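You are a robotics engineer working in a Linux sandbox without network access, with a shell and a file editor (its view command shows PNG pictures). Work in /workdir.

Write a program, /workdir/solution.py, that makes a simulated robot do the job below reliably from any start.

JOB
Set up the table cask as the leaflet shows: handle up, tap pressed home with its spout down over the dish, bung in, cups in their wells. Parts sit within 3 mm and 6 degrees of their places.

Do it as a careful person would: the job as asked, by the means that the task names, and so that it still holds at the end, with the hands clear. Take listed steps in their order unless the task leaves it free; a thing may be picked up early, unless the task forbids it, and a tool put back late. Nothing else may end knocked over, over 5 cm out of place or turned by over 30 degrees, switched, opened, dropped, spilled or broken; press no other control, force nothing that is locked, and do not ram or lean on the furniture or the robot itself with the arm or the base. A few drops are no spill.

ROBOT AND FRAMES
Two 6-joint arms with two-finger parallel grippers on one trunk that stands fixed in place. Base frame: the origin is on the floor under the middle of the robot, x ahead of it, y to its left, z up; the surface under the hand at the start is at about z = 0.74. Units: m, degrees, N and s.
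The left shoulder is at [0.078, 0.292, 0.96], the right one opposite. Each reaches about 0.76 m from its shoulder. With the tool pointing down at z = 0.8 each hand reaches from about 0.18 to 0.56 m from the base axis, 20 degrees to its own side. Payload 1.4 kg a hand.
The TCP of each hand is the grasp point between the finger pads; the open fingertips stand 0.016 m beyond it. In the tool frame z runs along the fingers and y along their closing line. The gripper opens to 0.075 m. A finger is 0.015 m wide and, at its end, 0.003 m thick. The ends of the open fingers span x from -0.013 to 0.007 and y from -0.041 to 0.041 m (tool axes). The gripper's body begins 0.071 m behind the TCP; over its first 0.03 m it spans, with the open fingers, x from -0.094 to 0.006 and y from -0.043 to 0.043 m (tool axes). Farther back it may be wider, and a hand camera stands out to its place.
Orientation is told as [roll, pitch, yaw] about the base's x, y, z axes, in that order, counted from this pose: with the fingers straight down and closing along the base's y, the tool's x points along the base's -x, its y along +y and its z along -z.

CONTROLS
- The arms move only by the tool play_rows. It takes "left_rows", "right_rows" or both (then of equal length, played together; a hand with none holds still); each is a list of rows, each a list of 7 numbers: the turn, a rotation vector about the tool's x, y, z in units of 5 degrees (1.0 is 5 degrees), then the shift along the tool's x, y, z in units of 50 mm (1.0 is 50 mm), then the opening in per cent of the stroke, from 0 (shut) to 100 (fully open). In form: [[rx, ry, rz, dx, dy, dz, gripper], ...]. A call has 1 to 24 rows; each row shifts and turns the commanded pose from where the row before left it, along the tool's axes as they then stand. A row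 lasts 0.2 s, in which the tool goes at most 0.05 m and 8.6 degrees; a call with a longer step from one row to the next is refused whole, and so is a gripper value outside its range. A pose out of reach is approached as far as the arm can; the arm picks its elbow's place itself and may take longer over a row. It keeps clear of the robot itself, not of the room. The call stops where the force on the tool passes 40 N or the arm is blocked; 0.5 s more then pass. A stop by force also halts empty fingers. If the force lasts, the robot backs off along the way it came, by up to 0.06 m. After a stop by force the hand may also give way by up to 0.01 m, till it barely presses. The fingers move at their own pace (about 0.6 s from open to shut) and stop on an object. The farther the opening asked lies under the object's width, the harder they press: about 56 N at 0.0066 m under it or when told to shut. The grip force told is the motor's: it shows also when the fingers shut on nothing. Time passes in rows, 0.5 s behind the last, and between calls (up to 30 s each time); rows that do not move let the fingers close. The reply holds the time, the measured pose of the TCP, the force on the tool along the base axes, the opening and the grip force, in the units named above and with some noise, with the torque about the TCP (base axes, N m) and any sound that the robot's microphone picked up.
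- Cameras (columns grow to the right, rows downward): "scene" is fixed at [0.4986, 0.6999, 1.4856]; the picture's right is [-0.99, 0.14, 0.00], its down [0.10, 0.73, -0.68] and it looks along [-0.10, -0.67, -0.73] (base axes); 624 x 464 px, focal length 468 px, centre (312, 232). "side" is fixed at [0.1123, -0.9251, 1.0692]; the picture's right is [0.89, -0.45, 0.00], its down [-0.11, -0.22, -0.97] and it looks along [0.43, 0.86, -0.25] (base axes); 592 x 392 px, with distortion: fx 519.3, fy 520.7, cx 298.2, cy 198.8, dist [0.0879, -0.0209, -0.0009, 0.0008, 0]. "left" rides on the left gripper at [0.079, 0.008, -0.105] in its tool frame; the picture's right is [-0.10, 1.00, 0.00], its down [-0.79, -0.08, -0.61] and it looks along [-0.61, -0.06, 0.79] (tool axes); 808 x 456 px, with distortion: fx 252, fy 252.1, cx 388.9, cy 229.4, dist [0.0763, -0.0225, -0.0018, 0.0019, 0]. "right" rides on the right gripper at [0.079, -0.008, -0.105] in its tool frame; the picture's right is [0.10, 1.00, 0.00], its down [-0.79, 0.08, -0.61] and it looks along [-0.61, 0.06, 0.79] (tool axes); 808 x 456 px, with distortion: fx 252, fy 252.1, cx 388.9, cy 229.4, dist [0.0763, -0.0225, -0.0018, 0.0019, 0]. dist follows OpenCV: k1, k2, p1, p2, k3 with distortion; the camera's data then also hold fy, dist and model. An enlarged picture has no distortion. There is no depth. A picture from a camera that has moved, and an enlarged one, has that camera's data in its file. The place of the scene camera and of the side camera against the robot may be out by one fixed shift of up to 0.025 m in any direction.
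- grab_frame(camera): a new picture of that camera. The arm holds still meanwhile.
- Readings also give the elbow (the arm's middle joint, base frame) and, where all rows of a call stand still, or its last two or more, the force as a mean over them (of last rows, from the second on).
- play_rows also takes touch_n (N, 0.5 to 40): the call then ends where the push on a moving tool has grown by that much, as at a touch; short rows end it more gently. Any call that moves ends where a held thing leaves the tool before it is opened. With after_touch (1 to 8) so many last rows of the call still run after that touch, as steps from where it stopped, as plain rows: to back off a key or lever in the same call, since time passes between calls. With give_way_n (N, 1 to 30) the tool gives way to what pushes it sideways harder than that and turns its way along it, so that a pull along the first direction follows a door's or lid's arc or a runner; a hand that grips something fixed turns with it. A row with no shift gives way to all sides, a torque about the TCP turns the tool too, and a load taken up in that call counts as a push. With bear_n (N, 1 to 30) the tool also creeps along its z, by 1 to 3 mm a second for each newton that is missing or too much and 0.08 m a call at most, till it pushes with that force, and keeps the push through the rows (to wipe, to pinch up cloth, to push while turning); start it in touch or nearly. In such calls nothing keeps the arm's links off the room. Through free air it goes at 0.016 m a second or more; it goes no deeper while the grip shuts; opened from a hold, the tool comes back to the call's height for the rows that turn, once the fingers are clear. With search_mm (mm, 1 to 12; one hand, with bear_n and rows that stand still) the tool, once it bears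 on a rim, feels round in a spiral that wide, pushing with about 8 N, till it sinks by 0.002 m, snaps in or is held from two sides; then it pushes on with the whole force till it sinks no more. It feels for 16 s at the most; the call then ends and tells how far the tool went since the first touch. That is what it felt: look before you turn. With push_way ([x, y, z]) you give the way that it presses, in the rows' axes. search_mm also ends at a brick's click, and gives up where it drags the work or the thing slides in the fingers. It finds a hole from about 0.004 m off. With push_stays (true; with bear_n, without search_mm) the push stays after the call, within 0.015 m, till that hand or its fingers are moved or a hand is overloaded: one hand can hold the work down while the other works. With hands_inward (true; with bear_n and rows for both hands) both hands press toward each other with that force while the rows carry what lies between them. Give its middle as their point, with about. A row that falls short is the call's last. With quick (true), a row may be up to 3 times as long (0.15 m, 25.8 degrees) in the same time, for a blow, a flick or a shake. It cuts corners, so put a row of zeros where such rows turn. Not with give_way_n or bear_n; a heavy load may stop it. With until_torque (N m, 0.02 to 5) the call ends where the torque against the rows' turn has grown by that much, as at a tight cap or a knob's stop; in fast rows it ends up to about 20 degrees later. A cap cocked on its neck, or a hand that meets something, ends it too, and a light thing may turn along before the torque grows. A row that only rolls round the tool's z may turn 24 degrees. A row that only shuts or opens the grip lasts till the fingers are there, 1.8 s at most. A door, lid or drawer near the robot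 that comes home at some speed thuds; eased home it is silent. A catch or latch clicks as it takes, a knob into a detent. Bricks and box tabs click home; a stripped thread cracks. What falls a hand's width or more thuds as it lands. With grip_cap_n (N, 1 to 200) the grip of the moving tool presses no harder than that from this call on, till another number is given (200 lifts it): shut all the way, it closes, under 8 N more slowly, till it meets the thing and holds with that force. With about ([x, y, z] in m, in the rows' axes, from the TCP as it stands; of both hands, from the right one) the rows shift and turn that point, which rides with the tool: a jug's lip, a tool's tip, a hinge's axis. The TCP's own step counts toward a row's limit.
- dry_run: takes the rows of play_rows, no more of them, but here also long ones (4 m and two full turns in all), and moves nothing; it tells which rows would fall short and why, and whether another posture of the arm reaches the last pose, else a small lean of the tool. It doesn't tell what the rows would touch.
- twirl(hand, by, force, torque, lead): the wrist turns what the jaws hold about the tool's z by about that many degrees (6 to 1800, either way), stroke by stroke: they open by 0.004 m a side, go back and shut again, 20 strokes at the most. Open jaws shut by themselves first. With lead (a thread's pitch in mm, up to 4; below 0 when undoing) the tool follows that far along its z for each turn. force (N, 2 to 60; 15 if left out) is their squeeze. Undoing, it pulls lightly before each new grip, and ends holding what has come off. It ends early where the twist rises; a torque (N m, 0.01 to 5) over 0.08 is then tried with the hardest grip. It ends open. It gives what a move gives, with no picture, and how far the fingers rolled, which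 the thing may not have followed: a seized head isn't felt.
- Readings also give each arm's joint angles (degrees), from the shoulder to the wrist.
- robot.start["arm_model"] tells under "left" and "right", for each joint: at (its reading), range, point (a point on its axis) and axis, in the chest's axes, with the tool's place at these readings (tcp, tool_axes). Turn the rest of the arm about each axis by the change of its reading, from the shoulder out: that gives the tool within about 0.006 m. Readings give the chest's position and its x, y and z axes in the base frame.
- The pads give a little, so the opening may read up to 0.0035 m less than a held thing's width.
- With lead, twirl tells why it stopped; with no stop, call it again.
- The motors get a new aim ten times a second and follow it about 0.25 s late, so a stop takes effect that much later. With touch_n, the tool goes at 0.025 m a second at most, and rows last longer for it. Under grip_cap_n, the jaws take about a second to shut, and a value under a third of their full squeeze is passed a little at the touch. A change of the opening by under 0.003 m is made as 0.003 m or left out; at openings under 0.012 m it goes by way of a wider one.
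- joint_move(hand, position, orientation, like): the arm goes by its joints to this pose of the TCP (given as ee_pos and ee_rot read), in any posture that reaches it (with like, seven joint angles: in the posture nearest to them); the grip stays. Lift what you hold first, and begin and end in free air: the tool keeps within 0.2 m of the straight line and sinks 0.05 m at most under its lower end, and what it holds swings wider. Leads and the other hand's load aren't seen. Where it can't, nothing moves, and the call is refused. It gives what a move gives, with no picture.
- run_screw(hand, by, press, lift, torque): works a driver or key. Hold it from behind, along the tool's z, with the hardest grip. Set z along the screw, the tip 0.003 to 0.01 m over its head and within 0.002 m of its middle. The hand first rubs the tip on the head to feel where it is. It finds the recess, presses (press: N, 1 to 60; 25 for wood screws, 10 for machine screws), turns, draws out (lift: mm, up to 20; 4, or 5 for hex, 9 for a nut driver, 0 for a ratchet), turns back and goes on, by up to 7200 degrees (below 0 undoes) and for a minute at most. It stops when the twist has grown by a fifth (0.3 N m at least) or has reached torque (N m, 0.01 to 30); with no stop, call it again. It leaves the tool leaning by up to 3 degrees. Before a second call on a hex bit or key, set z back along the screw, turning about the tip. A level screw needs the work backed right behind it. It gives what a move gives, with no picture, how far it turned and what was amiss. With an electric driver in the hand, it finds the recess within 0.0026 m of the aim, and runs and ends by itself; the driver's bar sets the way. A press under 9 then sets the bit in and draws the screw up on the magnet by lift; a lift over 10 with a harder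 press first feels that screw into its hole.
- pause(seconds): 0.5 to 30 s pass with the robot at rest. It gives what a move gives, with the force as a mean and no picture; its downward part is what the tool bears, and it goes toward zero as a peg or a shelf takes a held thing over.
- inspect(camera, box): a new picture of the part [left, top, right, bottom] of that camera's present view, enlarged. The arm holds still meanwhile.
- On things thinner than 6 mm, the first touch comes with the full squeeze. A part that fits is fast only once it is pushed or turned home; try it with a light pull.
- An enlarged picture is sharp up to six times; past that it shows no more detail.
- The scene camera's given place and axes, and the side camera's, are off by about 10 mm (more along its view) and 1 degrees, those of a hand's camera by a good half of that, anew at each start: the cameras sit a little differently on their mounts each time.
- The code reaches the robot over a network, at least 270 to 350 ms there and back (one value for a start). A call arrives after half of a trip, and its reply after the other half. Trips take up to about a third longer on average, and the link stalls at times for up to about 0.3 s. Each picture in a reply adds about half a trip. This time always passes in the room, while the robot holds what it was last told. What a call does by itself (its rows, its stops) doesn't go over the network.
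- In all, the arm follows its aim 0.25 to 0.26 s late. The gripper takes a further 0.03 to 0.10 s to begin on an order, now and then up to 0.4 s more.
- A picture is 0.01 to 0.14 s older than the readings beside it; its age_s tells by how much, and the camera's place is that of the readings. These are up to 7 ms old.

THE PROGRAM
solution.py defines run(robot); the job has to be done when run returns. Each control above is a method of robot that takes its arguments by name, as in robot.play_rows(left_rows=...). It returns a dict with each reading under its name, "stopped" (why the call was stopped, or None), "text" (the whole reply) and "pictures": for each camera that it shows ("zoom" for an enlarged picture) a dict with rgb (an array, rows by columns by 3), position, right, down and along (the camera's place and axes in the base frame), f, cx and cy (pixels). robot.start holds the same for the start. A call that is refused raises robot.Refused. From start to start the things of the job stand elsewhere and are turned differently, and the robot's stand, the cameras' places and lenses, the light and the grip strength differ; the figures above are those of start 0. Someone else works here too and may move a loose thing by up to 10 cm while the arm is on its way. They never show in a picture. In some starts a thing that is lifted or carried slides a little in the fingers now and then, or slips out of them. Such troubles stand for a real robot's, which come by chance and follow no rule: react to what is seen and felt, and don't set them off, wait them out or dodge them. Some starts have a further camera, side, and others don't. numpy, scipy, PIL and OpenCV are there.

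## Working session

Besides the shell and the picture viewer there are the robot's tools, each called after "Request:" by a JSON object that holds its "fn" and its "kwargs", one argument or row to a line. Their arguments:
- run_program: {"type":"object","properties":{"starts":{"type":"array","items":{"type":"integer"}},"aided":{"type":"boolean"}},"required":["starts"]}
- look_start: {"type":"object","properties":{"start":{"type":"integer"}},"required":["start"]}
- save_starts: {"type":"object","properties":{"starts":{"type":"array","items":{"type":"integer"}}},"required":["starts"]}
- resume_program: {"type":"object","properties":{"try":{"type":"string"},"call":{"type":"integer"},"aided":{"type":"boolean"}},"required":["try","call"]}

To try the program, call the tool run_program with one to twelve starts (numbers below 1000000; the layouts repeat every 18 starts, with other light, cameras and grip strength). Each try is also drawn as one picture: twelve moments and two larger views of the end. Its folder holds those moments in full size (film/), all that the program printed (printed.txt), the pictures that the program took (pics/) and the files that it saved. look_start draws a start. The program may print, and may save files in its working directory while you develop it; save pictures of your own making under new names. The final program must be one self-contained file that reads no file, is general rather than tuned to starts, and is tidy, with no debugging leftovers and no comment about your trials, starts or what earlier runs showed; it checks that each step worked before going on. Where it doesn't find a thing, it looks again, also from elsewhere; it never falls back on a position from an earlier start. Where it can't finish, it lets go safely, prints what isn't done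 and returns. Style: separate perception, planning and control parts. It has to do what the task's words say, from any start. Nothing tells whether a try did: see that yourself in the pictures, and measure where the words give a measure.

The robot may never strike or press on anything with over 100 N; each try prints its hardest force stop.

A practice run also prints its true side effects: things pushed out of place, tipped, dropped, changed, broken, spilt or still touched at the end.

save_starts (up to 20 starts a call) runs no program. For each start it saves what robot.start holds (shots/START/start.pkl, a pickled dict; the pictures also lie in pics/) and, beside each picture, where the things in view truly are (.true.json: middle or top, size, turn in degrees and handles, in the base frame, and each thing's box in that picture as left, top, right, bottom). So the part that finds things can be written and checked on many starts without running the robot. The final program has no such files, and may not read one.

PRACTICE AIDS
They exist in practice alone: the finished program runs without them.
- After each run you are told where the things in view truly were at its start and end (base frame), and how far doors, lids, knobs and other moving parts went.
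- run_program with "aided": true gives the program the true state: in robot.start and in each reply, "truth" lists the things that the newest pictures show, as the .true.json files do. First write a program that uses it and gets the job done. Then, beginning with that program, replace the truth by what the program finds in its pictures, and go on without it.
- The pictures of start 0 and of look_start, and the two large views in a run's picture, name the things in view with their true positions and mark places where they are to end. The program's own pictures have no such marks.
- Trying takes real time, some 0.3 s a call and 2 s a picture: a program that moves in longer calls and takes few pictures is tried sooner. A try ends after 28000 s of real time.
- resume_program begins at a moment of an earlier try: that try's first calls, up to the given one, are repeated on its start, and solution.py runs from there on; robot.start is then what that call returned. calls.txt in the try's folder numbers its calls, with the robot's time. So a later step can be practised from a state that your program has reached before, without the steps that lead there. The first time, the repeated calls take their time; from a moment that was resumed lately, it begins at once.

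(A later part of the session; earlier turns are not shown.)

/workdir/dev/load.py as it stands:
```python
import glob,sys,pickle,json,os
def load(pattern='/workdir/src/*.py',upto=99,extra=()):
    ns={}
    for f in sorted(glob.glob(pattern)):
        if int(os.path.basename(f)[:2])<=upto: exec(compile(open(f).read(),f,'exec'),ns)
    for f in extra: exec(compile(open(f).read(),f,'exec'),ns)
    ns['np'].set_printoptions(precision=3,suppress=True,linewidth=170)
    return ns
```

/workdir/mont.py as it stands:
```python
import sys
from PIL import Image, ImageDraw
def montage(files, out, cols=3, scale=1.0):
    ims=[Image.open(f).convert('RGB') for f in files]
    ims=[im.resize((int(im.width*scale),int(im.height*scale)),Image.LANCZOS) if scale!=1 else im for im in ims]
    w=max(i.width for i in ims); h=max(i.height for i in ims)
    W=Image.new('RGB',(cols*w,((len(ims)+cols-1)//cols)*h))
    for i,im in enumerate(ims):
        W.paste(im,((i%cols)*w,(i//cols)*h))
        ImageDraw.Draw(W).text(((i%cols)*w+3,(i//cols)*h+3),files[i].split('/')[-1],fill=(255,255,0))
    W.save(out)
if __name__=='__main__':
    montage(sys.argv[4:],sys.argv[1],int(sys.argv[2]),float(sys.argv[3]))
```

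```bash
cd /workdir; cat src/50_finder.py; ls runs/042_start103 | head -80; sed -n 436,452p runs/042_start103/calls.txt | cut -c1-200
```

```text
# ======================================================================================
# Perception: finding things anywhere on the table
# ======================================================================================

WORK_AREA = np.array([(0.17, -0.62), (0.76, 0.62)])
LEAFLET_AREA = np.array([(0.6, -0.5), (1.0, 0.5)])
FOUND_MATCH = 0.7
SMALL = 45 * MM


def directions(count):
    z = np.linspace(-1, 1, count + 2)[1:-1]
    a = np.arange(count) * np.pi * (3 - 5 ** 0.5)
    return np.c_[np.sqrt(1 - z * z) * np.cos(a), np.sqrt(1 - z * z) * np.sin(a), z]


class Sketch:
    """A mesh's outline as seen from all round: for each direction, points and their tangents."""

    VIEWS = directions(200)
    COUNT = 64

    def __init__(self, mesh):
        self.mesh = mesh
        corners = mesh.triangles.reshape(-1, 3)
        self.middle = (corners.min(0) + corners.max(0)) / 2
        self.radius = norm(corners - self.middle).max()
        distance = 0.5 + self.radius
        paper = Picture(dict(rgb=np.zeros((400, 400, 3)), f=150 * distance / self.radius, cx=200, cy=200,
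                             right=X, down=Y, along=Z, position=np.zeros(3)))
        points, tangents = [], []
        for view in self.VIEWS:
            outline = Outline(mesh, inverse(frame(-view, (0.3, 0.9, 0.1), self.middle + distance * view)), paper)
            pick = np.linspace(0, len(outline) - 1, self.COUNT).astype(int)
            points.append(outline.local[pick])
            tangents.append(unit(np.diff(mesh.ends[outline.line[pick]], axis=1)[:, 0]))
        self.points, self.tangents = np.float32(points), np.float32(tangents)


class View:
    """A picture made ready for the search; hidden marks what the arms and tall known things cover."""

    def __init__(self, world, camera, picture, sought):
        self.camera, self.picture, self.C = camera, picture, inverse(camera.T)
        self.hidden = np.zeros(picture.size[::-1], np.uint8)
        shapes = [(thing.T, solid.corners) for thing in world.known() for solid in thing.kind.solids
                  if not thing.goes_with(sought) and thing.kind not in (PLINTH, RACK)]
        for limb in world.limbs:
            shapes += [(limb.T, solid.corners) for solid in finger_solids(round(limb.opening / MM))]
            if limb is not camera.limb:
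                shapes += [(shift(centre), BEVELS * radius)
                           for centre, radius in zip(ball_centres(limb.frames()), SHADOW_RADII)]
        for T, corners in shapes:
            points = apply(self.C @ T, corners)
            if points[:, 2].min() > 0.01:
                hull = cv2.convexHull(np.clip(picture.project(points), -9000, 9000).astype(np.int32))
                cv2.fillConvexPoly(self.hidden, hull, 1)
        self.hidden = cv2.dilate(self.hidden, np.ones((5, 5), np.uint8)) > 0

    def places(self, points):
        """Rows and columns of points in the camera's frame, and which of them are in sight."""
        pixels = self.picture.project(points)
        inside = self.picture.holds(pixels) & (points[..., 2] > 0.02)
        u, v = np.moveaxis((pixels * inside[..., None] + 0.5).astype(int), -1, 0)
        return v, u, inside & ~self.hidden[v, u]

    def near_edges(self, points, reach):
        """Which points of the room have an edge within reach."""
        points = apply(self.C, points)
        v, u, seen = self.places(points)
        return seen & (self.picture.edge_gaps()[:, v, u, 1].min(0) < reach * self.picture.f / points[:, 2] + 2)

    def scores(self, sketch, poses, slack):
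        """How well the sketch lies on edges, give or take slack, in each of these poses."""
        T = (self.C @ poses).astype(np.float32)
        view = np.argmax((inverse(T)[:, :3, 3] - sketch.middle) @ sketch.VIEWS.T, 1)
        points = apply(T, sketch.points[view])
        tangents = sketch.tangents[view] @ np.swapaxes(T[:, :3, :3], 1, 2)
        along = tangents[..., :2] - points[..., :2] * tangents[..., 2:] / points[..., 2:]
        way = np.round(np.arctan2(-along[..., 0], along[..., 1]) * EDGE_WAYS / np.pi).astype(int) % EDGE_WAYS
        v, u, seen = self.places(points)
        slack = np.maximum(slack * self.picture.f / points[..., 2:], 2)
        near, clutter = (np.clip(1 - self.picture.edge_gaps()[ways, v, u] / slack, 0, 1) @ [0.35, 0.65]
                         for ways in (way, (way + EDGE_WAYS // 2) % EDGE_WAYS))
        return np.where(seen, near - 0.4 * clutter, 0.15).mean(1)


def distinct(poses, points, apart, count):
    """The first poses that put some points apart from where the poses before them do."""
    moved = apply(poses, points)
    open_ = np.ones(len(poses), bool)
    chosen = []
    while open_.any() and len(chosen) < count:
        chosen.append(np.argmax(open_))
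        open_ &= norm(moved - moved[chosen[-1]]).max(1) > apart
    return chosen


class Finder:
    """hints are the spots where one camera alone has seen something."""

    def __init__(self, world, eyes):
        self.world, self.eyes = world, eyes
        self.rng = np.random.default_rng(0)
        self.sketches = {}
        self.hints = []

    def sketch(self, thing):
        """The Sketch of a thing with all that it bears."""
        riders = self.world.riders(thing)
        places = [inverse(thing.T) @ rider.T for rider in riders]
        key = (thing.kind, *(tuple(np.round(T[:3, 3], 2)) for T in places))
        if key not in self.sketches:
            self.sketches[key] = Sketch(sum((rider.kind.mesh.moved(T) for rider, T in zip(riders, places)),
                                            thing.kind.mesh))
        return self.sketches[key]

    def rests(self, thing, sketch, view, area, count, anyhow):
        """Random poses of a thing in an area, on the table or on something flat: at rest, or turned anyhow."""
        spots = np.c_[self.rng.uniform(*area, (4 * count, 2)), np.full(4 * count, TABLE_Z)]
        free = np.ones(len(spots), bool)
        for other in self.world.known():
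            if not other.goes_with(thing) and not other.limb:
                local = apply(inverse(other.T), spots + 8 * MM * Z)
                covered = np.min([solid.box_distance(local) for solid in other.kind.solids], 0) < 0
                if other.kind in FLAT_TOPS and thing.kind.mass:
                    spots[covered, 2] += FLAT_TOPS[other.kind]
                else:
                    free &= ~covered
        if sketch.radius < 0.1:
            free &= view.near_edges(spots + sketch.radius / 2 * Z, sketch.radius / 2)
        spots = spots[free][:count]
        rests = thing.kind.rests
        odds = np.where(np.arange(len(rests)) == 0, 1, 1 if thing.kind is TAP else 0.6)
        if anyhow:
            turned = pose(Rotation.random(500, self.rng).as_matrix())
            lowest = apply(turned, thing.kind.points)[..., 2].min(1)
            rests, odds = shift(np.outer(-lowest - 4 * MM, Z)) @ turned, np.ones(len(turned))
        rests = np.array([shift(-apply(rest, sketch.middle) * [1, 1, 0]) @ rest for rest in rests])
        turns = self.rng.uniform(-1, 1, len(spots)) * (40 * DEG if thing.kind is LEAFLET else np.pi)
        return (pose(p=spots) @ spin(Z, turns)
                @ rests[self.rng.choice(len(rests), len(spots), p=odds / odds.sum())])

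    def search(self, thing, view, area, count, keep, by_place=False, anyhow=False):
        """The poses in an area that best fit a view; distinct in place or in pose."""
        sketch = self.sketch(thing)
        poses = self.rests(thing, sketch, view, area, count, anyhow)
        if not len(poses):
            return []
        marks = sketch.middle + sketch.radius * np.array([Z, -Z] if thing.kind.round else [Z, -Z, X, Y])
        slack = np.clip(sketch.radius / 4, 5 * MM, 25 * MM)
        for seeds in (200, 100, 50, 30, 0):
            scores = np.concatenate([view.scores(sketch, part, slack)
                                     for part in np.array_split(poses, 1 + len(poses) // 4000)])
            poses = poses[np.argsort(-scores)[:3000]]
            if seeds:
                brood = 120 if anyhow else 30
                poses = np.repeat(poses[distinct(poses, marks, 1.5 * slack, seeds)], brood, 0)
                jolts = self.rng.normal(size=(2, len(poses), 3)) * 0.6 * slack
                jolts[:, ::brood] = 0
                middle = pose(p=apply(poses, sketch.middle[None])[:, 0])
                poses = (middle @ pose(turn(jolts[0] * [anyhow, anyhow, 1] * 1.5 / sketch.radius), jolts[1] * [1, 1, 0])
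                         @ inverse(middle) @ poses)
                slack *= 0.62
        return poses[distinct(poses, marks.mean(0, keepdims=True) if by_place else marks,
                              sketch.radius * (0.7 if by_place else 0.3), keep)]

    def overlaps(self, thing):
        points = apply(thing.T, thing.kind.points)
        return any(solid.distance(apply(inverse(other.T), points)).min() < -7 * MM
                   for other in self.world.known() if other is not thing for solid in other.kind.solids)

    def fit(self, thing, T, camera, picture):
        """Puts a thing where a Fit from the pose T finds it. Gives the Fit, or None if it is poor."""
        rise, tilt = (8, 8) if thing.tumbled else (0.7, 0.5)
        thing.put(T, (3, 3, rise / 2), (tilt / 2, tilt / 2, 6))
        mesh = self.sketch(thing).mesh
        for rider in self.world.riders(thing):
            rider.known = False
        guess = camera.guess().inverse() @ thing.guess()
        fit = Fit(mesh, picture, guess.T, self.world.filter.cov_of(guess),
                  self.world.screens(camera)(thing), np.zeros(6))
        if fit.match < FOUND_MATCH or fit.outline.share < 0.4 or self.overlaps(thing):
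            return None
        thing.put(T, (60, 60, rise), (tilt, tilt, 30))
        self.world.filter.learn(camera.guess().inverse() @ thing.guess(), fit.T, fit.weight, fit.pull)
        for rider in self.world.riders(thing):
            rider.known = True
        return fit

    def evidence(self, thing, match, length):
        """The length of outline that is found less that which is not; standing upright is likelier."""
        return (2 * match - 1) * length * (1 if thing.kind is TAP or thing.T[2, 2] > 0.9 else 0.85)

    def options(self, things, camera, picture, area):
        """The few (thing, pose) that best explain a close picture."""
        options = []
        for thing in things:
            view = View(self.world, camera, picture, thing)
            poses = [*self.search(thing, view, area, 6000, 7)]
            if thing.tumbled:
                poses += [*self.search(thing, view, area, 40000, 7, anyhow=True)]
            for T in poses:
                with self.world.imagined():
                    fit = self.fit(thing, T, camera, picture)
                    if fit:
                        options.append((self.evidence(thing, 0.15 + fit.merit, fit.outline.length), thing, T))
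        return [option[1:] for option in sorted(options, key=lambda option: -option[0])[:5]]

    def identify(self, things, camera, middle):
        """Looks closely at a spot and tells which of the things is there, if any.

        A small thing has to show in two cameras, or plainly in that of a near hand.
        """
        radius = max(self.sketch(thing).radius for thing in things)
        picture = self.eyes.zoom(camera, middle + unit(CUBE) * (1.3 * radius + 25 * MM))
        area = middle[:2] + np.array([[-1], [1]]) * (20 * MM + 0.3 * radius)
        shots, best = None, (0, None, None)
        for thing, T in self.options(things, camera, picture, area):
            with self.world.imagined():
                self.fit(thing, T, camera, picture)
                shots = shots or [(camera, picture)] + [
                    (other, self.eyes.zoom(other, thing.middle + unit(CUBE) * (1.3 * radius + 15 * MM)))
                    for other in self.world.cameras if other is not camera and self.eyes.oriented(other)
                    and self.eyes.in_sight(other, thing) > 0.25]
                self.eyes.track(thing, shots, UPSETS[:1])
                found = self.eyes.matches(thing, shots)
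                votes = sum(1 if match > FOUND_MATCH else -0.5 * (match < 0.5) for match, _ in found.values())
                plain = thing.kind.radius > 2 * SMALL or (
                    camera.limb and norm(camera.T[:3, 3] - middle) < 0.5 and found.get(camera, [0])[0] > 0.85)
                if self.overlaps(thing):
                    continue
                if votes >= 1.5 or plain and votes >= 1:
                    evidence = sum(self.evidence(thing, *values) for values in found.values())
                    best = max(best, (evidence, thing, T), key=lambda option: option[0])
                elif votes > 0.5 and all(norm(thing.middle[:2] - spot) > 50 * MM for spot in self.hints):
                    self.hints.append(thing.middle[:2])
        _, thing, T = best
        if thing:
            self.fit(thing, T, camera, picture)
            self.eyes.track(thing, shots, UPSETS[:1])
            self.hints = [spot for spot in self.hints if norm(thing.middle[:2] - spot) > 25 * MM]
        return thing

    def sweep(self, camera, picture, things):
        """Searches one camera's view for those of the things that are missing."""
        empty = {}
        for thing in things:
            if thing.known or thing.base or not self.eyes.oriented(camera):
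                continue
            small = thing.kind.radius < SMALL
            area = LEAFLET_AREA if thing.kind is LEAFLET else WORK_AREA
            view = View(self.world, camera, picture, thing)
            for T in self.search(thing, view, area, 30000, 5 if small else 3, by_place=True):
                middle = apply(T, self.sketch(thing).middle)
                tried = empty.setdefault(small or thing.kind, [])
                if any(norm(middle - spot) < 15 * MM for spot in tried):
                    continue
                tried.append(middle)
                rivals = {other.kind: other for other in self.world.things[::-1]
                          if small and other.kind.radius < SMALL and not other.known and not other.base}
                if self.identify(list({**rivals, thing.kind: thing}.values()), camera, middle) is thing:
                    break

    def scan(self, cameras):
        """Searches the views of these cameras for all that is missing.

        The largest things come first, since they tell where the other cameras are.
        """
        pictures = {camera: self.eyes.zoom(camera) for camera in cameras}
        for things in (self.world.things[:3], self.world.things):
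            for camera, picture in pictures.items():
                if not all(thing.known for thing in things) and self.eyes.orient(camera, picture):
                    self.sweep(camera, picture, things)
            for camera, picture in pictures.items():
                self.eyes.oriented(camera) or self.eyes.orient(camera, picture)
calls.txt
film
film.png
log.txt
pics
printed.txt
solution.py
v0054s_scene.jpg
v0055s_side.jpg
v0056s_left.jpg
v0057s_right.jpg
w0057s.pkl
w0116.pkl
w0191.pkl
w0240.pkl
w0278.pkl
w0372.pkl
w0439t.pkl
w0562.pkl
w0677.pkl
w0677t.pkl
w0801.pkl
w0801t.pkl
w0856.pkl
w0903.pkl
w0920t.pkl
w1052.pkl
w1091.pkl
w1132.pkl
436 964.7 s inspect
437 965.1 s inspect
438 970.7 s play_rows
439 971.8 s joint_move
440 973.6 s pause
441 974.8 s play_rows
442 976.5 s play_rows
443 979.4 s play_rows
444 979.7 s inspect
445 980.2 s inspect
446 980.7 s inspect
447 981.2 s inspect
448 982.3 s inspect
449 985.2 s inspect
450 987.4 s inspect
451 989.4 s inspect
452 991.6 s inspect
```

```bash
cd /workdir; cat src/80_job.py
```

```text
# ======================================================================================
# The job
# ======================================================================================

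LOOKOUTS = [(0.5, 0.25), (0.5, -0.25), (0.62, 0.45), (0.62, -0.45), (0.3, 0.3), (0.3, -0.3), (0.68, 0.1),
            (0.68, -0.1), (0.35, 0.05), (0.45, 0.55), (0.45, -0.55)]
TRIES = 14


class Job:
    def __init__(self, robot):
        self.robot = robot
        self.world = World(robot.start)
        self.eyes = Eyes(robot, self.world)
        self.finder = Finder(self.world, self.eyes)
        self.planner = Planner(self.world)
        self.towing = Towing(self.world, self.planner)
        self.hands = Hands(robot, self.world, self.eyes, self.planner)
        self.seats = []
        self.homes = {}
        self.setbacks = 0

    def missing(self):
        return [thing for thing in self.world.things if not thing.known]

    def look_out(self, x, y):
        """Points the nearer free hand at a spot of the table. Gives its camera, or None."""
        point = np.array([x, y, TABLE_Z])
        for limb in sorted(self.world.limbs, key=lambda limb: norm(limb.root[:3, 3] - point)):
            q = None if limb.held else self.planner.viewpoint(limb, point)
            if q is not None:
                self.hands.arms[limb].jaws(STROKE)
                self.hands.travel(limb, q)
                return self.world.hand_cameras[limb]
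        return None

    def search(self, spots=()):
        """Looks for all that is missing: from where the cameras are, then from over spots of the table."""
        sought = self.missing()
        self.finder.hints = list(spots)
        self.finder.scan(self.world.cameras)
        lookouts = iter(LOOKOUTS)
        for count in range(len(LOOKOUTS)):
            if not self.missing():
                break
            spot = self.finder.hints.pop(0) if self.finder.hints and count % 3 != 2 else next(lookouts)
            camera = self.look_out(*spot)
            if camera:
                self.finder.scan([camera])
                self.hands.park(camera.limb)
            if count == 1 and self.missing():
                self.finder.scan(self.world.fixed_cameras)
        for base in map(self.world.one, (PLINTH, RACK)):
            if base.known:
                self.homes.setdefault(base, base.T)
        cask = self.world.one(CASK)
        if cask in sought and cask.known:
            self.look_out(*cask.middle[:2])
            self.eyes.find_handle(cask)

    def survey(self):
        for limb, arm in self.hands.arms.items():
            self.eyes.find_mount(limb)
            arm.take_over()
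        self.search()

    def find_in_seat(self, thing):
        """Tries whether a lost thing is in, or half in, the hole that it was last near."""
        racked = [Seat(SADDLE, self.world.one(RACK), place) for place in RACK_SEATS]
        seats = [seat for seat in self.seats + racked
                 if seat.kind is thing.kind and seat.depth and self.filler(seat) in (None, thing)]
        seat = min(seats, key=lambda seat: seat.errors(thing)[0], default=None)
        if seat is None or seat.errors(thing)[0] > 45 * MM:
            return False
        thing.mount(seat.base, seat.place, 1, 1)
        self.look_out(*thing.middle[:2])
        places = seat.place @ shift(np.outer([0, 0.5, 1], seat.depth * Z))
        if not self.eyes.try_places(thing, places, thing.own_cov(np.eye(4), 1.5, 5), 25 * MM):
            return False
        seat.lodge(thing)
        return True

    def astray(self, thing):
        return thing in self.eyes.look(thing)

    def about(self, spot, distance):
        """The things that stand on the table near a spot and may have been pushed."""
        return [thing for thing in self.world.known() if not thing.base and thing.kind is not LEAFLET
                and norm(thing.middle[:2] - spot) < distance + thing.kind.radius]

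    def forget(self, thing):
        thing.set_on(None)
        thing.tumbled = thing.kind.mass > 0
        for lost in [thing, *self.world.riders(thing)]:
            lost.known = False

    def find_again(self, thing):
        """Searches for a lost thing; one that is still in the jaws is first set down with care."""
        limb = thing.limb
        if limb and self.hands.arms[limb].holds():
            if self.eyes.find_in_hand(thing):
                return
            move = self.planner.move_aside(thing)
            if move:
                self.hands.put_down(thing, move, by_sight=False)
        spot = thing.middle[:2]
        if isinstance(thing.base, Thing) and self.look_out(*spot):
            if self.astray(thing.base):
                self.find_again(thing.base)
            if thing.known and not self.astray(thing):
                return
        if self.find_in_seat(thing):
            return
        self.forget(thing)
        for other in filter(self.astray, self.about(spot, 0.1)):
            self.forget(other)
        self.search([spot])
        for seat in self.seats:
            if seat.holds(thing, 3):
                thing.set_on(seat.base)

    def recover(self, trouble):
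        """Gets both hands into free air, and what is known back in step with the room."""
        strayed = [trouble.thing] if isinstance(trouble, Strayed) else []
        for limb, arm in self.hands.arms.items():
            if arm.exit is not None:
                arm.relax()
                if not limb.held:
                    arm.jaws(limb.opening + 2 * JAW_ROOM)
                arm.withdraw(LIFT)
            if limb.held and limb.held not in strayed:
                arm.rest(1)
                if not arm.holds() or self.astray(limb.held):
                    strayed.append(limb.held)
            if isinstance(trouble, Bumped):
                strayed += filter(self.astray, self.about(limb.T[:2, 3], 0.2))
        for thing in dict.fromkeys(strayed):
            self.find_again(thing)

    def attempt(self, step, *arguments):
        """Runs a step and tells whether it went through; if not, makes ready for another try."""
        trouble = None
        for _ in range(4):
            try:
                self.recover(trouble) if trouble else step(*arguments)
                return trouble is None
            except (Trouble, self.robot.Refused) as error:
                trouble = error
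                self.setbacks += 4 if isinstance(error, Stumped) else 1
        return False

    def filler(self, seat):
        return next((thing for thing in self.world.all(seat.kind) if seat.holds(thing)), None)

    def make_room(self, base):
        """Slides the plinth or the rack a little if its work is out of easy reach."""
        tasks = (self.towing.rack_tasks() if base.kind is RACK else
                 self.towing.plinth_tasks(self.seats, [seat for seat in self.seats if not self.filler(seat)]))
        tow = self.towing.plan(base, self.homes[base], tasks)
        if tow:
            self.empty_hands()
            self.hands.tow(base, *tow)

    def empty_hands(self, but=None):
        for limb in self.world.limbs:
            if limb.held and limb.held is not but:
                move = self.planner.move_aside(limb.held)
                if move is None:
                    raise Stumped(f'no room for the {limb.held.kind.name}')
                self.hands.put_down(limb.held, move)

    def fetch(self, thing):
        """Moves a thing to a handier part of the table."""
        if not thing.limb:
            move = self.planner.move_aside(thing)
            if move is None:
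                return
            self.hands.pick(thing, move)
        self.empty_hands()

    def clear_the_way(self):
        """Fetches what the assembled parts would put out of reach."""
        for _ in range(5):
            things = self.planner.shut_in(self.seats)
            if not things:
                break
            self.attempt(self.fetch, things[0]) or self.attempt(self.empty_hands)

    def choose(self, seat):
        """The thing for a seat: one in a hand or half in the seat, else the handiest spare one."""
        spare = [thing for thing in self.world.all(seat.kind)
                 if thing.known and not any(other.holds(thing, 4) for other in self.seats if other is not seat)]
        return min(spare, default=None, key=lambda thing: (
            not thing.limb, not seat.holds(thing, 8), thing.dead_ends,
            thing.T[0, 3] if seat.kind is SADDLE else norm(thing.middle - seat.T[:3, 3])))

    def open_the_way(self, thing):
        """Tries to change something so that a thing for which there is no plan can be brought after all."""
        if thing.limb:
            return self.empty_hands()
        thing.dead_ends += 1
        blocker = self.planner.blocker(thing)
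        if blocker:
            self.fetch(blocker)
            return self.fetch(thing)
        self.make_room(thing.base if thing.base is self.world.one(RACK) else self.world.one(PLINTH))

    def bring(self, thing, seat):
        self.empty_hands(but=thing)
        stroke = thing.kind is CASK and not thing.base and self.planner.stroke(thing)
        if stroke:
            self.hands.roll(thing, *stroke)
            return self.find_again(thing)
        move = None
        for _ in range(10):
            move = self.planner.next_move(thing, seat, move)
            if move is None:
                self.open_the_way(thing)
                raise Stumped(f'no way to bring the {thing.kind.name}')
            if thing.limb is not move.limb:
                self.hands.pick(thing, move)
            elif move.via:
                self.hands.put_down(thing, move)
            else:
                return (Tapping if seat.kind is TAP else Seating)(self.hands, thing, seat, move).run()

    def fill(self, seat):
        """One try at a seat. A saddle that has given way under the cask rights itself when that is lifted."""
        thing, cask = self.choose(seat), self.world.one(CASK)
        if thing is None:
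            self.search()
            self.setbacks += 3 * (self.choose(seat) is None)
            raise Stumped(f'no {seat.kind.name} in sight')
        if seat.holds(thing, 4) and self.look_out(*thing.middle[:2]):
            thing.loosen(1, 2)
            self.hands.see(thing)
            if seat.holds(thing):
                return
        cradle = next(other for other in self.seats if other.kind is CASK)
        if seat in cradle.needs and (cask.limb or cask.known and cradle.errors(cask)[0] < 0.1):
            return self.bring(cask, cradle) if seat.holds(thing, 2.5) else self.fetch(cask)
        self.bring(thing, seat)

    def review(self):
        """Measures every seated thing once more, with both hands looking down on the plinth."""
        x, y = self.world.one(PLINTH).middle[:2]
        for limb in self.world.limbs:
            self.hands.park(limb)
        self.look_out(x, y)
        for thing in self.world.riders(self.world.one(PLINTH)):
            self.hands.see(thing)

    def assemble(self):
        tries = dict.fromkeys(self.seats, 0)
        for _ in range(3):
            while True:
                seat = next((seat for seat in self.seats if not self.filler(seat) and tries[seat] < TRIES
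                             and all(map(self.filler, seat.needs))), None)
                if seat is None:
                    break
                self.setbacks = 0
                self.attempt(self.fill, seat)
                tries[seat] += max(self.setbacks, 1)
            self.attempt(self.empty_hands)
            if self.attempt(self.review) and all(self.filler(seat) or tries[seat] >= TRIES for seat in self.seats):
                break

    def run(self):
        self.attempt(self.survey) or self.attempt(self.search)
        plinth, rack = self.world.one(PLINTH), self.world.one(RACK)
        if not plinth.known:
            return print('Not done: the plinth is nowhere to be seen.')
        self.seats = leaflet_steps(self.world)
        for base in (plinth, rack):
            if base.known:
                self.attempt(self.make_room, base) or self.attempt(self.make_room, base)
        self.finish()

    def finish(self):
        self.clear_the_way()
        self.assemble()
        for limb in self.world.limbs:
            self.attempt(self.hands.park, limb) or self.attempt(self.hands.park, limb)
        undone = [seat.kind.name for seat in self.seats if not self.filler(seat)]
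        print('Not in place: ' + ', '.join(undone) if undone else 'The cask is set up.')


def run(robot):
    Job(robot).run()
```

```bash
cd /workdir; ls runs/042_start103/pics | head -5; ls runs/042_start103/pics | wc -l; cat dev/calls_mont.py; cat dev/pre.py; python dev/calls_mont.py 042_start103 4 0.6 444-449 472-473 567-568
```

```text
000_left.json
000_left.png
000_right.json
000_right.png
000_scene.json
1314
# calls_mont.py RUN cols scale call...  -> pics/m.png
import sys,glob,subprocess
run=sys.argv[1]; base=f'/workdir/runs/{run}'
ins=[int(l.split()[0]) for l in open(base+'/calls.txt') if l.strip().endswith('inspect')]
z=sorted(glob.glob(base+'/pics/*_zoom.png'),key=lambda p:int(p.split('/')[-1].split('_')[0]))
m=dict(zip(ins,z))
calls=[]
for a in sys.argv[4:]:
    if '-' in a: x,y=map(int,a.split('-')); calls+=[c for c in range(x,y+1) if c in m]
    else: calls.append(int(a))
print([(c,m[c].split('/')[-1]) for c in calls])
subprocess.run(['python','/workdir/mont.py','/workdir/pics/m.png',sys.argv[2],sys.argv[3]]+[m[c] for c in calls])
import sys,time,glob; sys.path.insert(0,'/workdir/dev')
from load import load
globals().update(load(extra=['/workdir/dev/aid.py']))
[(444, '491_zoom.png'), (445, '492_zoom.png'), (446, '493_zoom.png'), (447, '494_zoom.png'), (448, '495_zoom.png'), (449, '496_zoom.png'), (472, '520_zoom.png'), (473, '521_zoom.png'), (567, '619_zoom.png'), (568, '620_zoom.png')]
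```

View /workdir/pics/m.png

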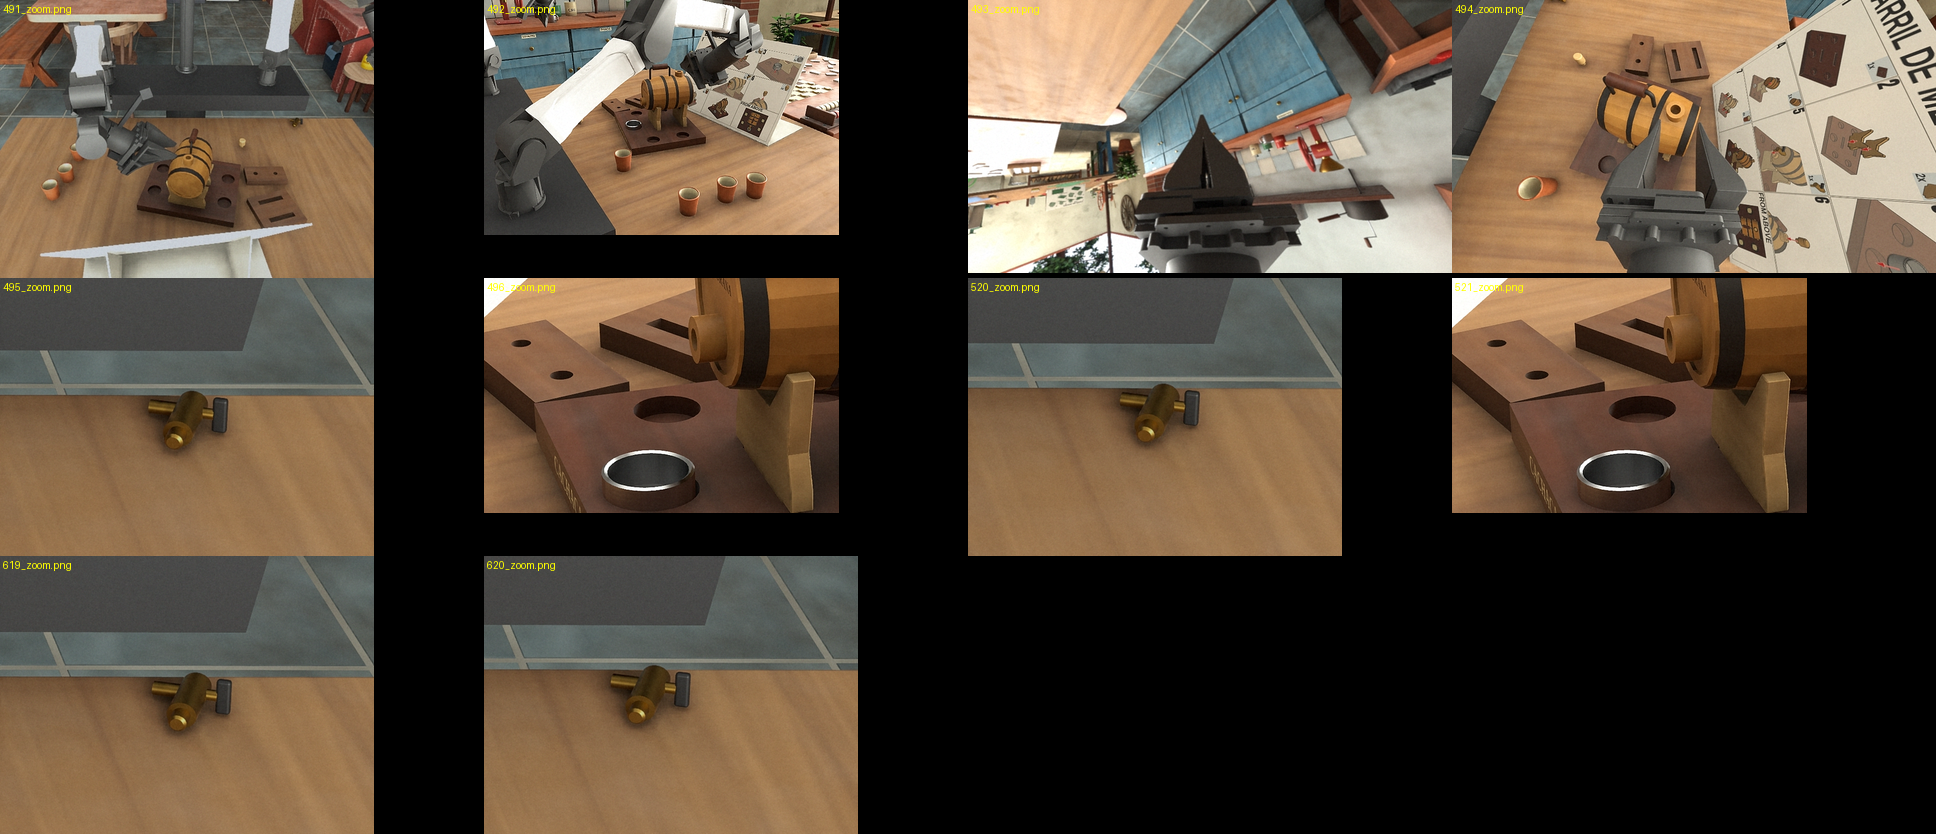

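```bash
cd /workdir; cat src/64_plan.py
```

```text
class Stop:
    """A pose on a thing's way, with each arm's Stations for bringing it there and for taking it on.

    In the air, giver holds the thing at the joint angles q.
    """

    def __init__(self, T, bring, take, cost=0.0, giver=None, q=None):
        self.T, self.bring, self.take, self.cost, self.giver, self.q = T, bring, take, cost, giver, q

    def least(self, grasps):
        return min(((take.costs + grasps.costs).min() for take in self.take.values()), default=np.inf)


class OneGrasp:
    """Stands for Stations where only the grasp k is of use."""

    def __init__(self, T, grasps, k):
        self.tools, self.ways = T @ grasps.tools, np.zeros((len(grasps.costs), 3))
        self.costs = np.where(np.arange(len(grasps.costs)) == k, 0, np.inf)


class Move:
    """One carry: an arm takes a thing with the grasp k at one stop and leaves it at the next.

    via are the stops between the first and the last one of the whole chain.
    """

    def __init__(self, limb, grasps, k, chain, cost):
        self.limb, self.cost, self.via, self.in_air = limb, cost, chain[1:-1], bool(chain[1].giver)
        self.width, self.opening = grasps.widths[k], grasps.openings[k]
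        take, bring = chain[0].take[limb], chain[1].bring[limb]
        self.start = chain[0].T
        self.grasp, self.take_way = inverse(self.start) @ take.tools[k], take.ways[k]
        self.goal, self.leave_way = bring.tools[k] @ inverse(self.grasp), bring.ways[k]


def counter_force(T, tools):
    """The force by which tools on the cask at T bear a unit push on the tap and keep the cask from tipping."""
    points = (inverse(T) @ tools @ shift(PAD))[..., :3, 3]
    return T[:3, 2] - np.multiply.outer((points[..., 1] - TAP_SEAT[1, 3]) / (112 * MM - points[..., 2]), Z)


def most_force(limb, q, force):
    """How many times a force the soft arm can put forth before it lags so far that it is stopped."""
    frames = limb.frames(q)
    J = jacobian(frames, (frames[..., 6, :, :] @ shift(PAD))[..., :3, 3])
    lags = np.einsum('...ij,...i->...j', J[..., :3, :], force) / STIFFNESS
    turned = norm(np.einsum('...ij,...j->...i', J[..., 3:, :], lags))
    room = np.where(lags > 0, JOINT_HIGH - q, q - JOINT_LOW) + np.sign(lags) * limb.zero.value + 2 * DEG
    return np.minimum(42 * DEG / turned, (np.minimum(room, 28 * DEG) / (abs(lags) + 1e-9)).min(-1))


class Planner:
    TABLE_COST = 4
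    HANDOVER_COST = 8
    FUMBLE_COST = 25

    def __init__(self, world):
        self.world = world
        self.rng = np.random.default_rng(0)

    def park(self, limb):
        """Joint angles that keep an arm out of the other's way."""
        return np.array([-limb.sign * 75, -15, 100, 80, 0, 0]) * DEG

    def space(self, limb, without=()):
        """An arm's space while the other one is parked."""
        return Space(self.world, limb, without, self.park(self.world.other(limb)))

    def viewpoint(self, limb, point):
        """Joint angles at which the hand points at a spot of the table from well above all things."""
        places = self.rng.uniform((0.24, point[1] - 0.2, 1.0), (0.5, point[1] + 0.2, 1.12), (400, 3))
        tools = frame(point - places, np.cross(Z, places - limb.root[:3, 3]), places)
        q = limb.solve(tools)
        fine = limb.margin(q) > 5 * DEG
        if not fine.any():
            return None
        free = Space(self.world, limb).clearance(q[fine], STROKE) >= FAR
        return q[fine][free][np.argmin(tools[fine][free, 2, 2])] if free.any() else None

    def stop(self, thing, T, grasps, up=Z, cost=0.0):
        stations = {limb: Stations(self.space(limb, [thing]), thing.kind, T, grasps, up,
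                                   len(grasps.costs) - 1 if limb is thing.limb else None)
                    for limb in self.world.limbs}
        return Stop(T, stations, stations, cost)

    def hold(self, limb, tap):
        """The Move by which an arm takes hold of the seated cask, well away from the tap's place."""
        cask = self.world.one(CASK)
        grasps = clear_of(cask_holds(), cask, self.world.riders(cask))
        stations = Stations(self.space(limb, [cask, tap]), CASK, cask.T, grasps, lift=0)
        k = np.flatnonzero(np.isfinite(stations.costs))
        if not len(k):
            return None
        q = limb.solve(stations.tools[k])
        balls = ball_centres(limb.frames(q))
        room = (norm(balls - apply(cask.T @ TAP_SEAT, [0, 0.03, 0.12])) - BALL_RADII).min(1)
        weakness = np.maximum(23 - most_force(limb, q, counter_force(cask.T, stations.tools[k])), 0)
        costs = stations.costs[k] + grasps.costs[k] + 60 * np.maximum(0.16 - room, 0) + 2.5 * weakness
        return Move(limb, grasps, k[costs.argmin()], [Stop(cask.T, {limb: stations}, {limb: stations})] * 2,
                    costs.min())

    def seat_stop(self, thing, seat, grasps):
        """The stop at a seat. One arm has the tap by its barrel while the other holds the cask."""
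        if seat.kind is not TAP:
            return self.stop(thing, shift(seat.up * seat.loose) @ seat.T, grasps, seat.up)
        stations = {}
        for limb in self.world.limbs:
            hold = self.hold(self.world.other(limb), thing)
            if hold:
                space = Space(self.world, limb, [thing], hold.limb.solve(hold.goal @ hold.grasp), [hold.width])
                stations[limb] = Stations(space, TAP, seat.T, grasps, seat.up,
                                          len(grasps.costs) - 1 if limb is thing.limb else None)
                most = np.nan_to_num(most_force(limb, limb.solve(stations[limb].tools), -seat.up))
                weakness = 3 * (1 - grasps.tools[:, 2, 2] ** 2) + 0.6 * np.maximum(42 - most, 0)
                weakness += 12 * (grasps.widths > 30 * MM)
                stations[limb].costs += np.where(grasps.widths > 14 * MM, hold.cost + weakness, np.inf)
        return Stop(seat.T, stations, stations)

    def handover(self, thing, grasps, k, giver, q):
        """The stop where the giver, at the joint angles q, holds a thing out with the grasp k."""
        tool = giver.frames(q)[6]
        T = tool @ inverse(grasps.tools[k])
        taker = self.world.other(giver)
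        space = Space(self.world, taker, [thing], q, [grasps.widths[k], grasps.openings[k]])
        return Stop(T, {giver: OneGrasp(T, grasps, k)},
                    {taker: Stations(space, thing.kind, T, grasps, tool[:3, 2])}, self.HANDOVER_COST, giver, q)

    def stands(self, thing, count):
        """So many ways to stand a thing down, drawn from those not far from how it is turned now."""
        stands = np.array(thing.kind.stands)
        turns = angle_between(stands[:, 2, :3], thing.T[2, :3])
        turns[abs(stands[:, 2, 2] - stands[turns.argmin(), 2, 2]) > 0.5] = np.inf
        return stands[np.argmin(turns + self.rng.uniform(0, 100 * DEG, (count, len(stands))), 1)]

    def table_poses(self, thing, goal, haste=1, rest=None):
        """Poses on free parts of the table: first the roomy ones and, with haste, those on the way."""
        kind, count = thing.kind, 3000
        rests = self.stands(thing, count) if rest is None else rest[None]
        side = 0.55 - kind.radius / 2
        spots = np.c_[self.rng.uniform((0.22 + 0.7 * kind.radius, -side), (0.66, side), (count, 2)), np.full(count, TABLE_Z)]
        poses = (shift(spots) @ spin(Z, self.rng.uniform(0, 2 * np.pi, count))
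                 @ shift(-apply(rests, kind.middle[None])[:, 0] * [1, 1, 0]) @ rests)
        room = np.clip(1.5 * (0.21 - abs(spots[:, 0] - 0.45)) + 0.06, 0, 0.12)
        for other in self.world.known():
            if not other.goes_with(thing):
                local = apply(inverse(other.T), spots + 20 * MM * Z)
                room = np.min([room] + [solid.distance(local) for solid in other.kind.solids], 0)
        detour = norm(spots - thing.middle) + norm(spots - goal[:3, 3])
        poses = poses[np.argsort((0.3 + 0.7 * haste) * detour - 5 * room + self.rng.uniform(0, 0.5, count))]
        return poses[self.space(self.world.limbs[0], [thing]).solid_gap(poses, kind.points) > 20 * MM]

    def table_stops(self, thing, poses, grasps):
        return (self.stop(thing, T, grasps, cost=self.TABLE_COST) for T in poses)

    def promising(self, thing, poses, grasps, last):
        """Those of the poses, the best first, at which a thing can be had in a way that suits the stop last."""
        best = np.full(len(poses), np.inf)
        for limb, bring in last.bring.items():
            space, wanted = self.space(limb, [thing]), bring.costs + grasps.costs
            for k in np.argsort(wanted + self.rng.uniform(0, 6, len(wanted)))[:16]:
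                costs = np.where(wanted[k] + 2 < best, 0, np.inf)
                if tips_over(thing.kind, poses[0], grasps.tools[k]):
                    for tilted in TIPPING[::-4]:
                        costs = rate(space, poses @ tilted @ grasps.tools[k], grasps.widths[k], costs)
                costs = rate(space, poses @ grasps.tools[k], grasps.openings[k], costs)
                best = np.minimum(best, costs + wanted[k])
        order = np.argsort(best + self.rng.uniform(0, 3, len(best)))
        yield from poses[order[np.isfinite(best[order])]]

    def meeting(self, thing, grasps, giver, k, j):
        """Joint angles at which the giver holds a thing out with the grasp k, handy for the grasp j; or None."""
        taker = self.world.other(giver)
        turns = Rotation.random(400, self.rng).as_matrix()
        for _ in range(3):
            tools = pose(turns, self.rng.uniform((0.3, -0.08, 0.92), (0.5, 0.08, 1.1), (len(turns), 3)))
            q = giver.solve(tools)
            met = tools @ inverse(grasps.tools[k]) @ grasps.tools[j]
            ease = np.minimum(giver.margin(q), taker.margin(taker.solve(met)))
            best = np.argsort(-ease)[:10]
            turns = np.repeat(turns[best], 15, 0) @ turn(self.rng.normal(0, 10 * DEG, (150, 3)))
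        q = q[best[ease[best] > 8 * DEG]]
        if not len(q):
            return None
        return next(iter(q[self.space(giver, [thing]).clearance(q, STROKE) >= FAR]), None)

    def air_stops(self, thing, grasps, stops):
        """Handovers, one or two in a row, from grasps that can be had at a stop to grasps that suit the goal."""
        def draw(costs, *held):
            costs = np.minimum(costs, 99) + grasps.costs + self.rng.uniform(0, 5, len(grasps.costs))
            best = np.argsort(costs)[:60]
            return best[np.argmin(costs[best] + sum(jostling(grasps[best], grasps[k]) for k in held))]

        givers = [(limb, take.costs) for stop in stops if stop is not stops[1]
                  for limb, take in stop.take.items() if np.isfinite(take.costs).any()]
        wanted = {limb: bring.costs for limb, bring in stops[1].bring.items() if np.isfinite(bring.costs).any()}
        for _ in range(50 if givers and thing.kind is not CASK else 0):
            giver, costs = givers[int(len(givers) * self.rng.uniform() ** 3)]
            taker = self.world.other(giver)
            if giver not in wanted or taker in wanted and self.rng.uniform() < 0.8:
                k = draw(costs, draw(wanted[taker]))
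                passes = [(giver, k, draw(wanted[taker], k))]
            else:
                k, last = draw(costs), draw(wanted[giver])
                between = draw(0, k, last)
                passes = [(giver, k, between), (taker, between, last)]
            places = [self.meeting(thing, grasps, *one) for one in passes]
            if all(q is not None for q in places):
                yield from (self.handover(thing, grasps, k, limb, q) for (limb, k, _), q in zip(passes, places))

    def first_stop(self, thing):
        """The thing's grasps, the one that holds it now being the last, and the stop where it is.

        A sort of grasp that has been tried again and again grows dearer.
        """
        grasps = clear_of(grasps_of(thing.kind), thing, self.world.riders(thing))
        if thing.kind is CASK and thing.tumbled:
            grasps = grasps + rolled_cask_grasps()
        tried = np.sum(abs(grasps.widths[:, None] - thing.widths_tried) < 3.5 * MM, 1)
        grasps = Grasps(grasps.tools, grasps.widths, grasps.costs + np.maximum(tried - 1, 0) * 1.5, grasps.holds)
        holder = thing.limb
        if not holder:
            first = self.stop(thing, thing.T, grasps)
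            nimble = thing.kind.radius < SMALL or thing.kind is SADDLE and thing.base is not self.world.one(RACK)
            if nimble and first.least(grasps) > 13:
                grasps = sum((askew(self.space(limb, [thing]), thing, grasps, self.rng)
                              for limb in self.world.limbs), grasps)
                first = self.stop(thing, thing.T, grasps)
            return grasps, first
        grasps = grasps + Grasps([inverse(thing.place.value)], [holder.opening + 2 * MM], 0, 0.2)
        first = self.handover(thing, grasps, len(grasps.costs) - 1, holder, holder.q)
        first.take[holder] = first.bring[holder]
        return grasps, first

    def next_move(self, thing, seat, before=None):
        """The first carry of the cheapest chain that brings a thing to a seat, or None.

        The stops of the Move before are tried first.
        """
        grasps, first = self.first_stop(thing)
        stops = [first, self.seat_stop(thing, seat, grasps)]
        if thing.fumbled and thing.limb in stops[1].bring:
            stops[1].bring[thing.limb].costs[-1] += self.FUMBLE_COST
        floor = stops[0].least(grasps) + stops[1].least(grasps)
        if not np.isfinite(floor):
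            return None
        for stop in before.via if before else ():
            if not stop.giver:
                stops.append(self.stop(thing, stop.T, grasps, cost=stop.cost))
            else:
                unlike = norm((stop.T @ grasps.tools - stop.giver.frames(stop.q)[6]).reshape(-1, 16))
                for k in {unlike.argmin(), len(unlike) - 1 if stop.giver is thing.limb else unlike.argmin()}:
                    stops.append(self.handover(thing, grasps, k, stop.giver, stop.q))

        def carries(a, b):
            return {limb: a.take[limb].costs + b.bring[limb].costs + grasps.costs + b.cost + 0.1
                    for limb in a.take if limb in b.bring}

        def more_stops():
            poses = self.table_poses(thing, seat.T)
            roomy = self.table_stops(thing, poses, grasps)
            apt = self.table_stops(thing, self.promising(thing, poses, grasps, stops[1]), grasps)
            yield itertools.islice(roomy, 12)
            while True:
                yield itertools.chain(itertools.islice(apt, 8), itertools.islice(roomy, 6),
                                      itertools.islice(self.air_stops(thing, grasps, stops), 14))

        batches = more_stops()
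        known = {}
        for batch in range(12):
            for a, b in itertools.product(stops, stops):
                if (a, b) not in known:
                    known[a, b] = min((c.min() for c in carries(a, b).values()), default=np.inf)
            lengths = np.array([[known[a, b] for b in stops] for a in stops])
            total, after = dijkstra(lengths.T, indices=1, return_predecessors=True)
            if total[0] < max(floor + 8 + 5 * batch, before.cost if before else 0):
                break
            stops += list(next(batches))
        if after[0] < 0:
            return None
        chain = [0]
        while chain[-1] != 1:
            chain.append(after[chain[-1]])
        limb, costs = min(carries(first, stops[chain[1]]).items(), key=lambda item: item[1].min())
        return Move(limb, grasps, costs.argmin(), [stops[k] for k in chain], total[0])

    def makeshifts(self, thing):
        """Poses on the table for a held thing that can't be stood there: leaning, or just as it hangs."""
        tool = self.stands(thing, 1)[0] @ inverse(thing.place.value)
        axis = unit(np.cross(tool[:3, 2], -Z))
        for hand in [pose(turn(axis * lean * DEG)) @ tool for lean in (10, 20)] + [frame(-Z, Y)]:
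            points = np.r_[apply(thing.place.value, thing.kind.points), [(FINGERTIP + 1 * MM) * Z]]
            yield shift(-apply(hand, points)[:, 2].min() * Z) @ hand @ thing.place.value

    def move_aside(self, thing):
        """The Move that leaves a thing on a free and handy part of the table, or None."""
        grasps, first = self.first_stop(thing)
        moves = []
        for rest in [None, *(self.makeshifts(thing) if thing.limb else ())]:
            poses = self.table_poses(thing, thing.T, 0, rest)[:120]
            for count, stop in enumerate(self.table_stops(thing, poses, grasps)):
                for limb in [thing.limb] if thing.limb else self.world.limbs:
                    costs = (first.take[limb].costs + stop.bring[limb].costs + grasps.costs
                             + 2 * min(stop.least(grasps), 50))
                    if np.isfinite(costs.min()):
                        moves.append(Move(limb, grasps, costs.argmin(), [first, stop], costs.min()))
                if len(moves) > 12 or moves and count > 40:
                    break
            if moves:
                return min(moves, key=lambda move: move.cost)
        return None

    def stroke(self, cask):
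        """An arm, and the poses of its shut hand that roll the lying cask so that its handle comes up; or None.

        The fingertips come down on the belly before its top and go along with it. None is also given
        if the handle is up already.
        """
        upper = frame(cask.T[:3, 2], Z, cask.T[:3, 3])
        roll = yaw_of(inverse(upper) @ cask.T)
        if abs(cask.T[2, 2]) > 0.3 or abs(roll) < 70 * DEG:
            return None
        turns = -np.sign(roll) * np.r_[0, np.linspace(0, 70, 8), 70] * DEG
        casks = shift(np.outer(-turns * BELLY * MM, upper[:3, 0])) @ cask.T @ spin(Z, turns)
        spot = inverse(cask.T) @ upper @ spin(Z, -0.6 * turns[-1]) @ at(0, BELLY - 5, 70)
        tips = (casks @ spot)[:, :3, 3] + np.outer(np.r_[1, np.zeros(8), 1], LIFT * Z)
        hands = frame(self.rng.normal(0, 0.5, (400, 3)) * [1, 1, 0] - Z, self.rng.normal(size=(400, 3)))
        tools = shift(tips)[:, None] @ hands @ shift(-FINGERTIP * Z)
        best = np.inf, None
        for limb in self.world.limbs:
            space, costs = self.space(limb, [cask]), 0
            for T, poses in zip(casks, tools):
                costs = rate(space, poses, 0, costs, own_gap=body_gap(CASK.solids, at(0, 0, -14) @ T))
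            costs += 4 * hands[:, 2, 2] + 4
            best = min(best, (costs.min(), (limb, tools[:, costs.argmin()])), key=lambda option: option[0])
        return best[1]

    def pick_cost(self, thing):
        grasps, first = self.first_stop(thing)
        return first.least(grasps)

    def blocker(self, thing):
        """A part without which a thing that is out of the hands' reach could be taken, or None."""
        if np.isfinite(self.pick_cost(thing)):
            return None
        near = [other for other in self.world.known() if other.kind in (BUNG, DISH, CUP, CASK)
                and not thing.goes_with(other) and norm(other.middle - thing.middle) < other.kind.radius + 0.12]
        for other in sorted(near, key=lambda other: other.kind.mass):
            with self.world.imagined():
                for gone in [other, *self.world.riders(other)]:
                    gone.known = False
                if np.isfinite(self.pick_cost(thing)):
                    return other
        return None

    def shut_in(self, seats):
        """The small things that will be hard to take when the cask lies in its saddles."""
        small = [thing for thing in self.world.known() if thing.kind.radius < SMALL and not thing.base]
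        with self.world.imagined():
            for thing, seat in zip([*self.world.all(SADDLE), self.world.one(CASK)],
                                   [seat for seat in seats if seat.kind in (SADDLE, CASK)]):
                thing.mount(seat.base, seat.place, 1, 1)
            later = {thing: self.pick_cost(thing) for thing in small}
        return [thing for thing in small if later[thing] > 15 or later[thing] > max(self.pick_cost(thing) + 3, 9)]
```

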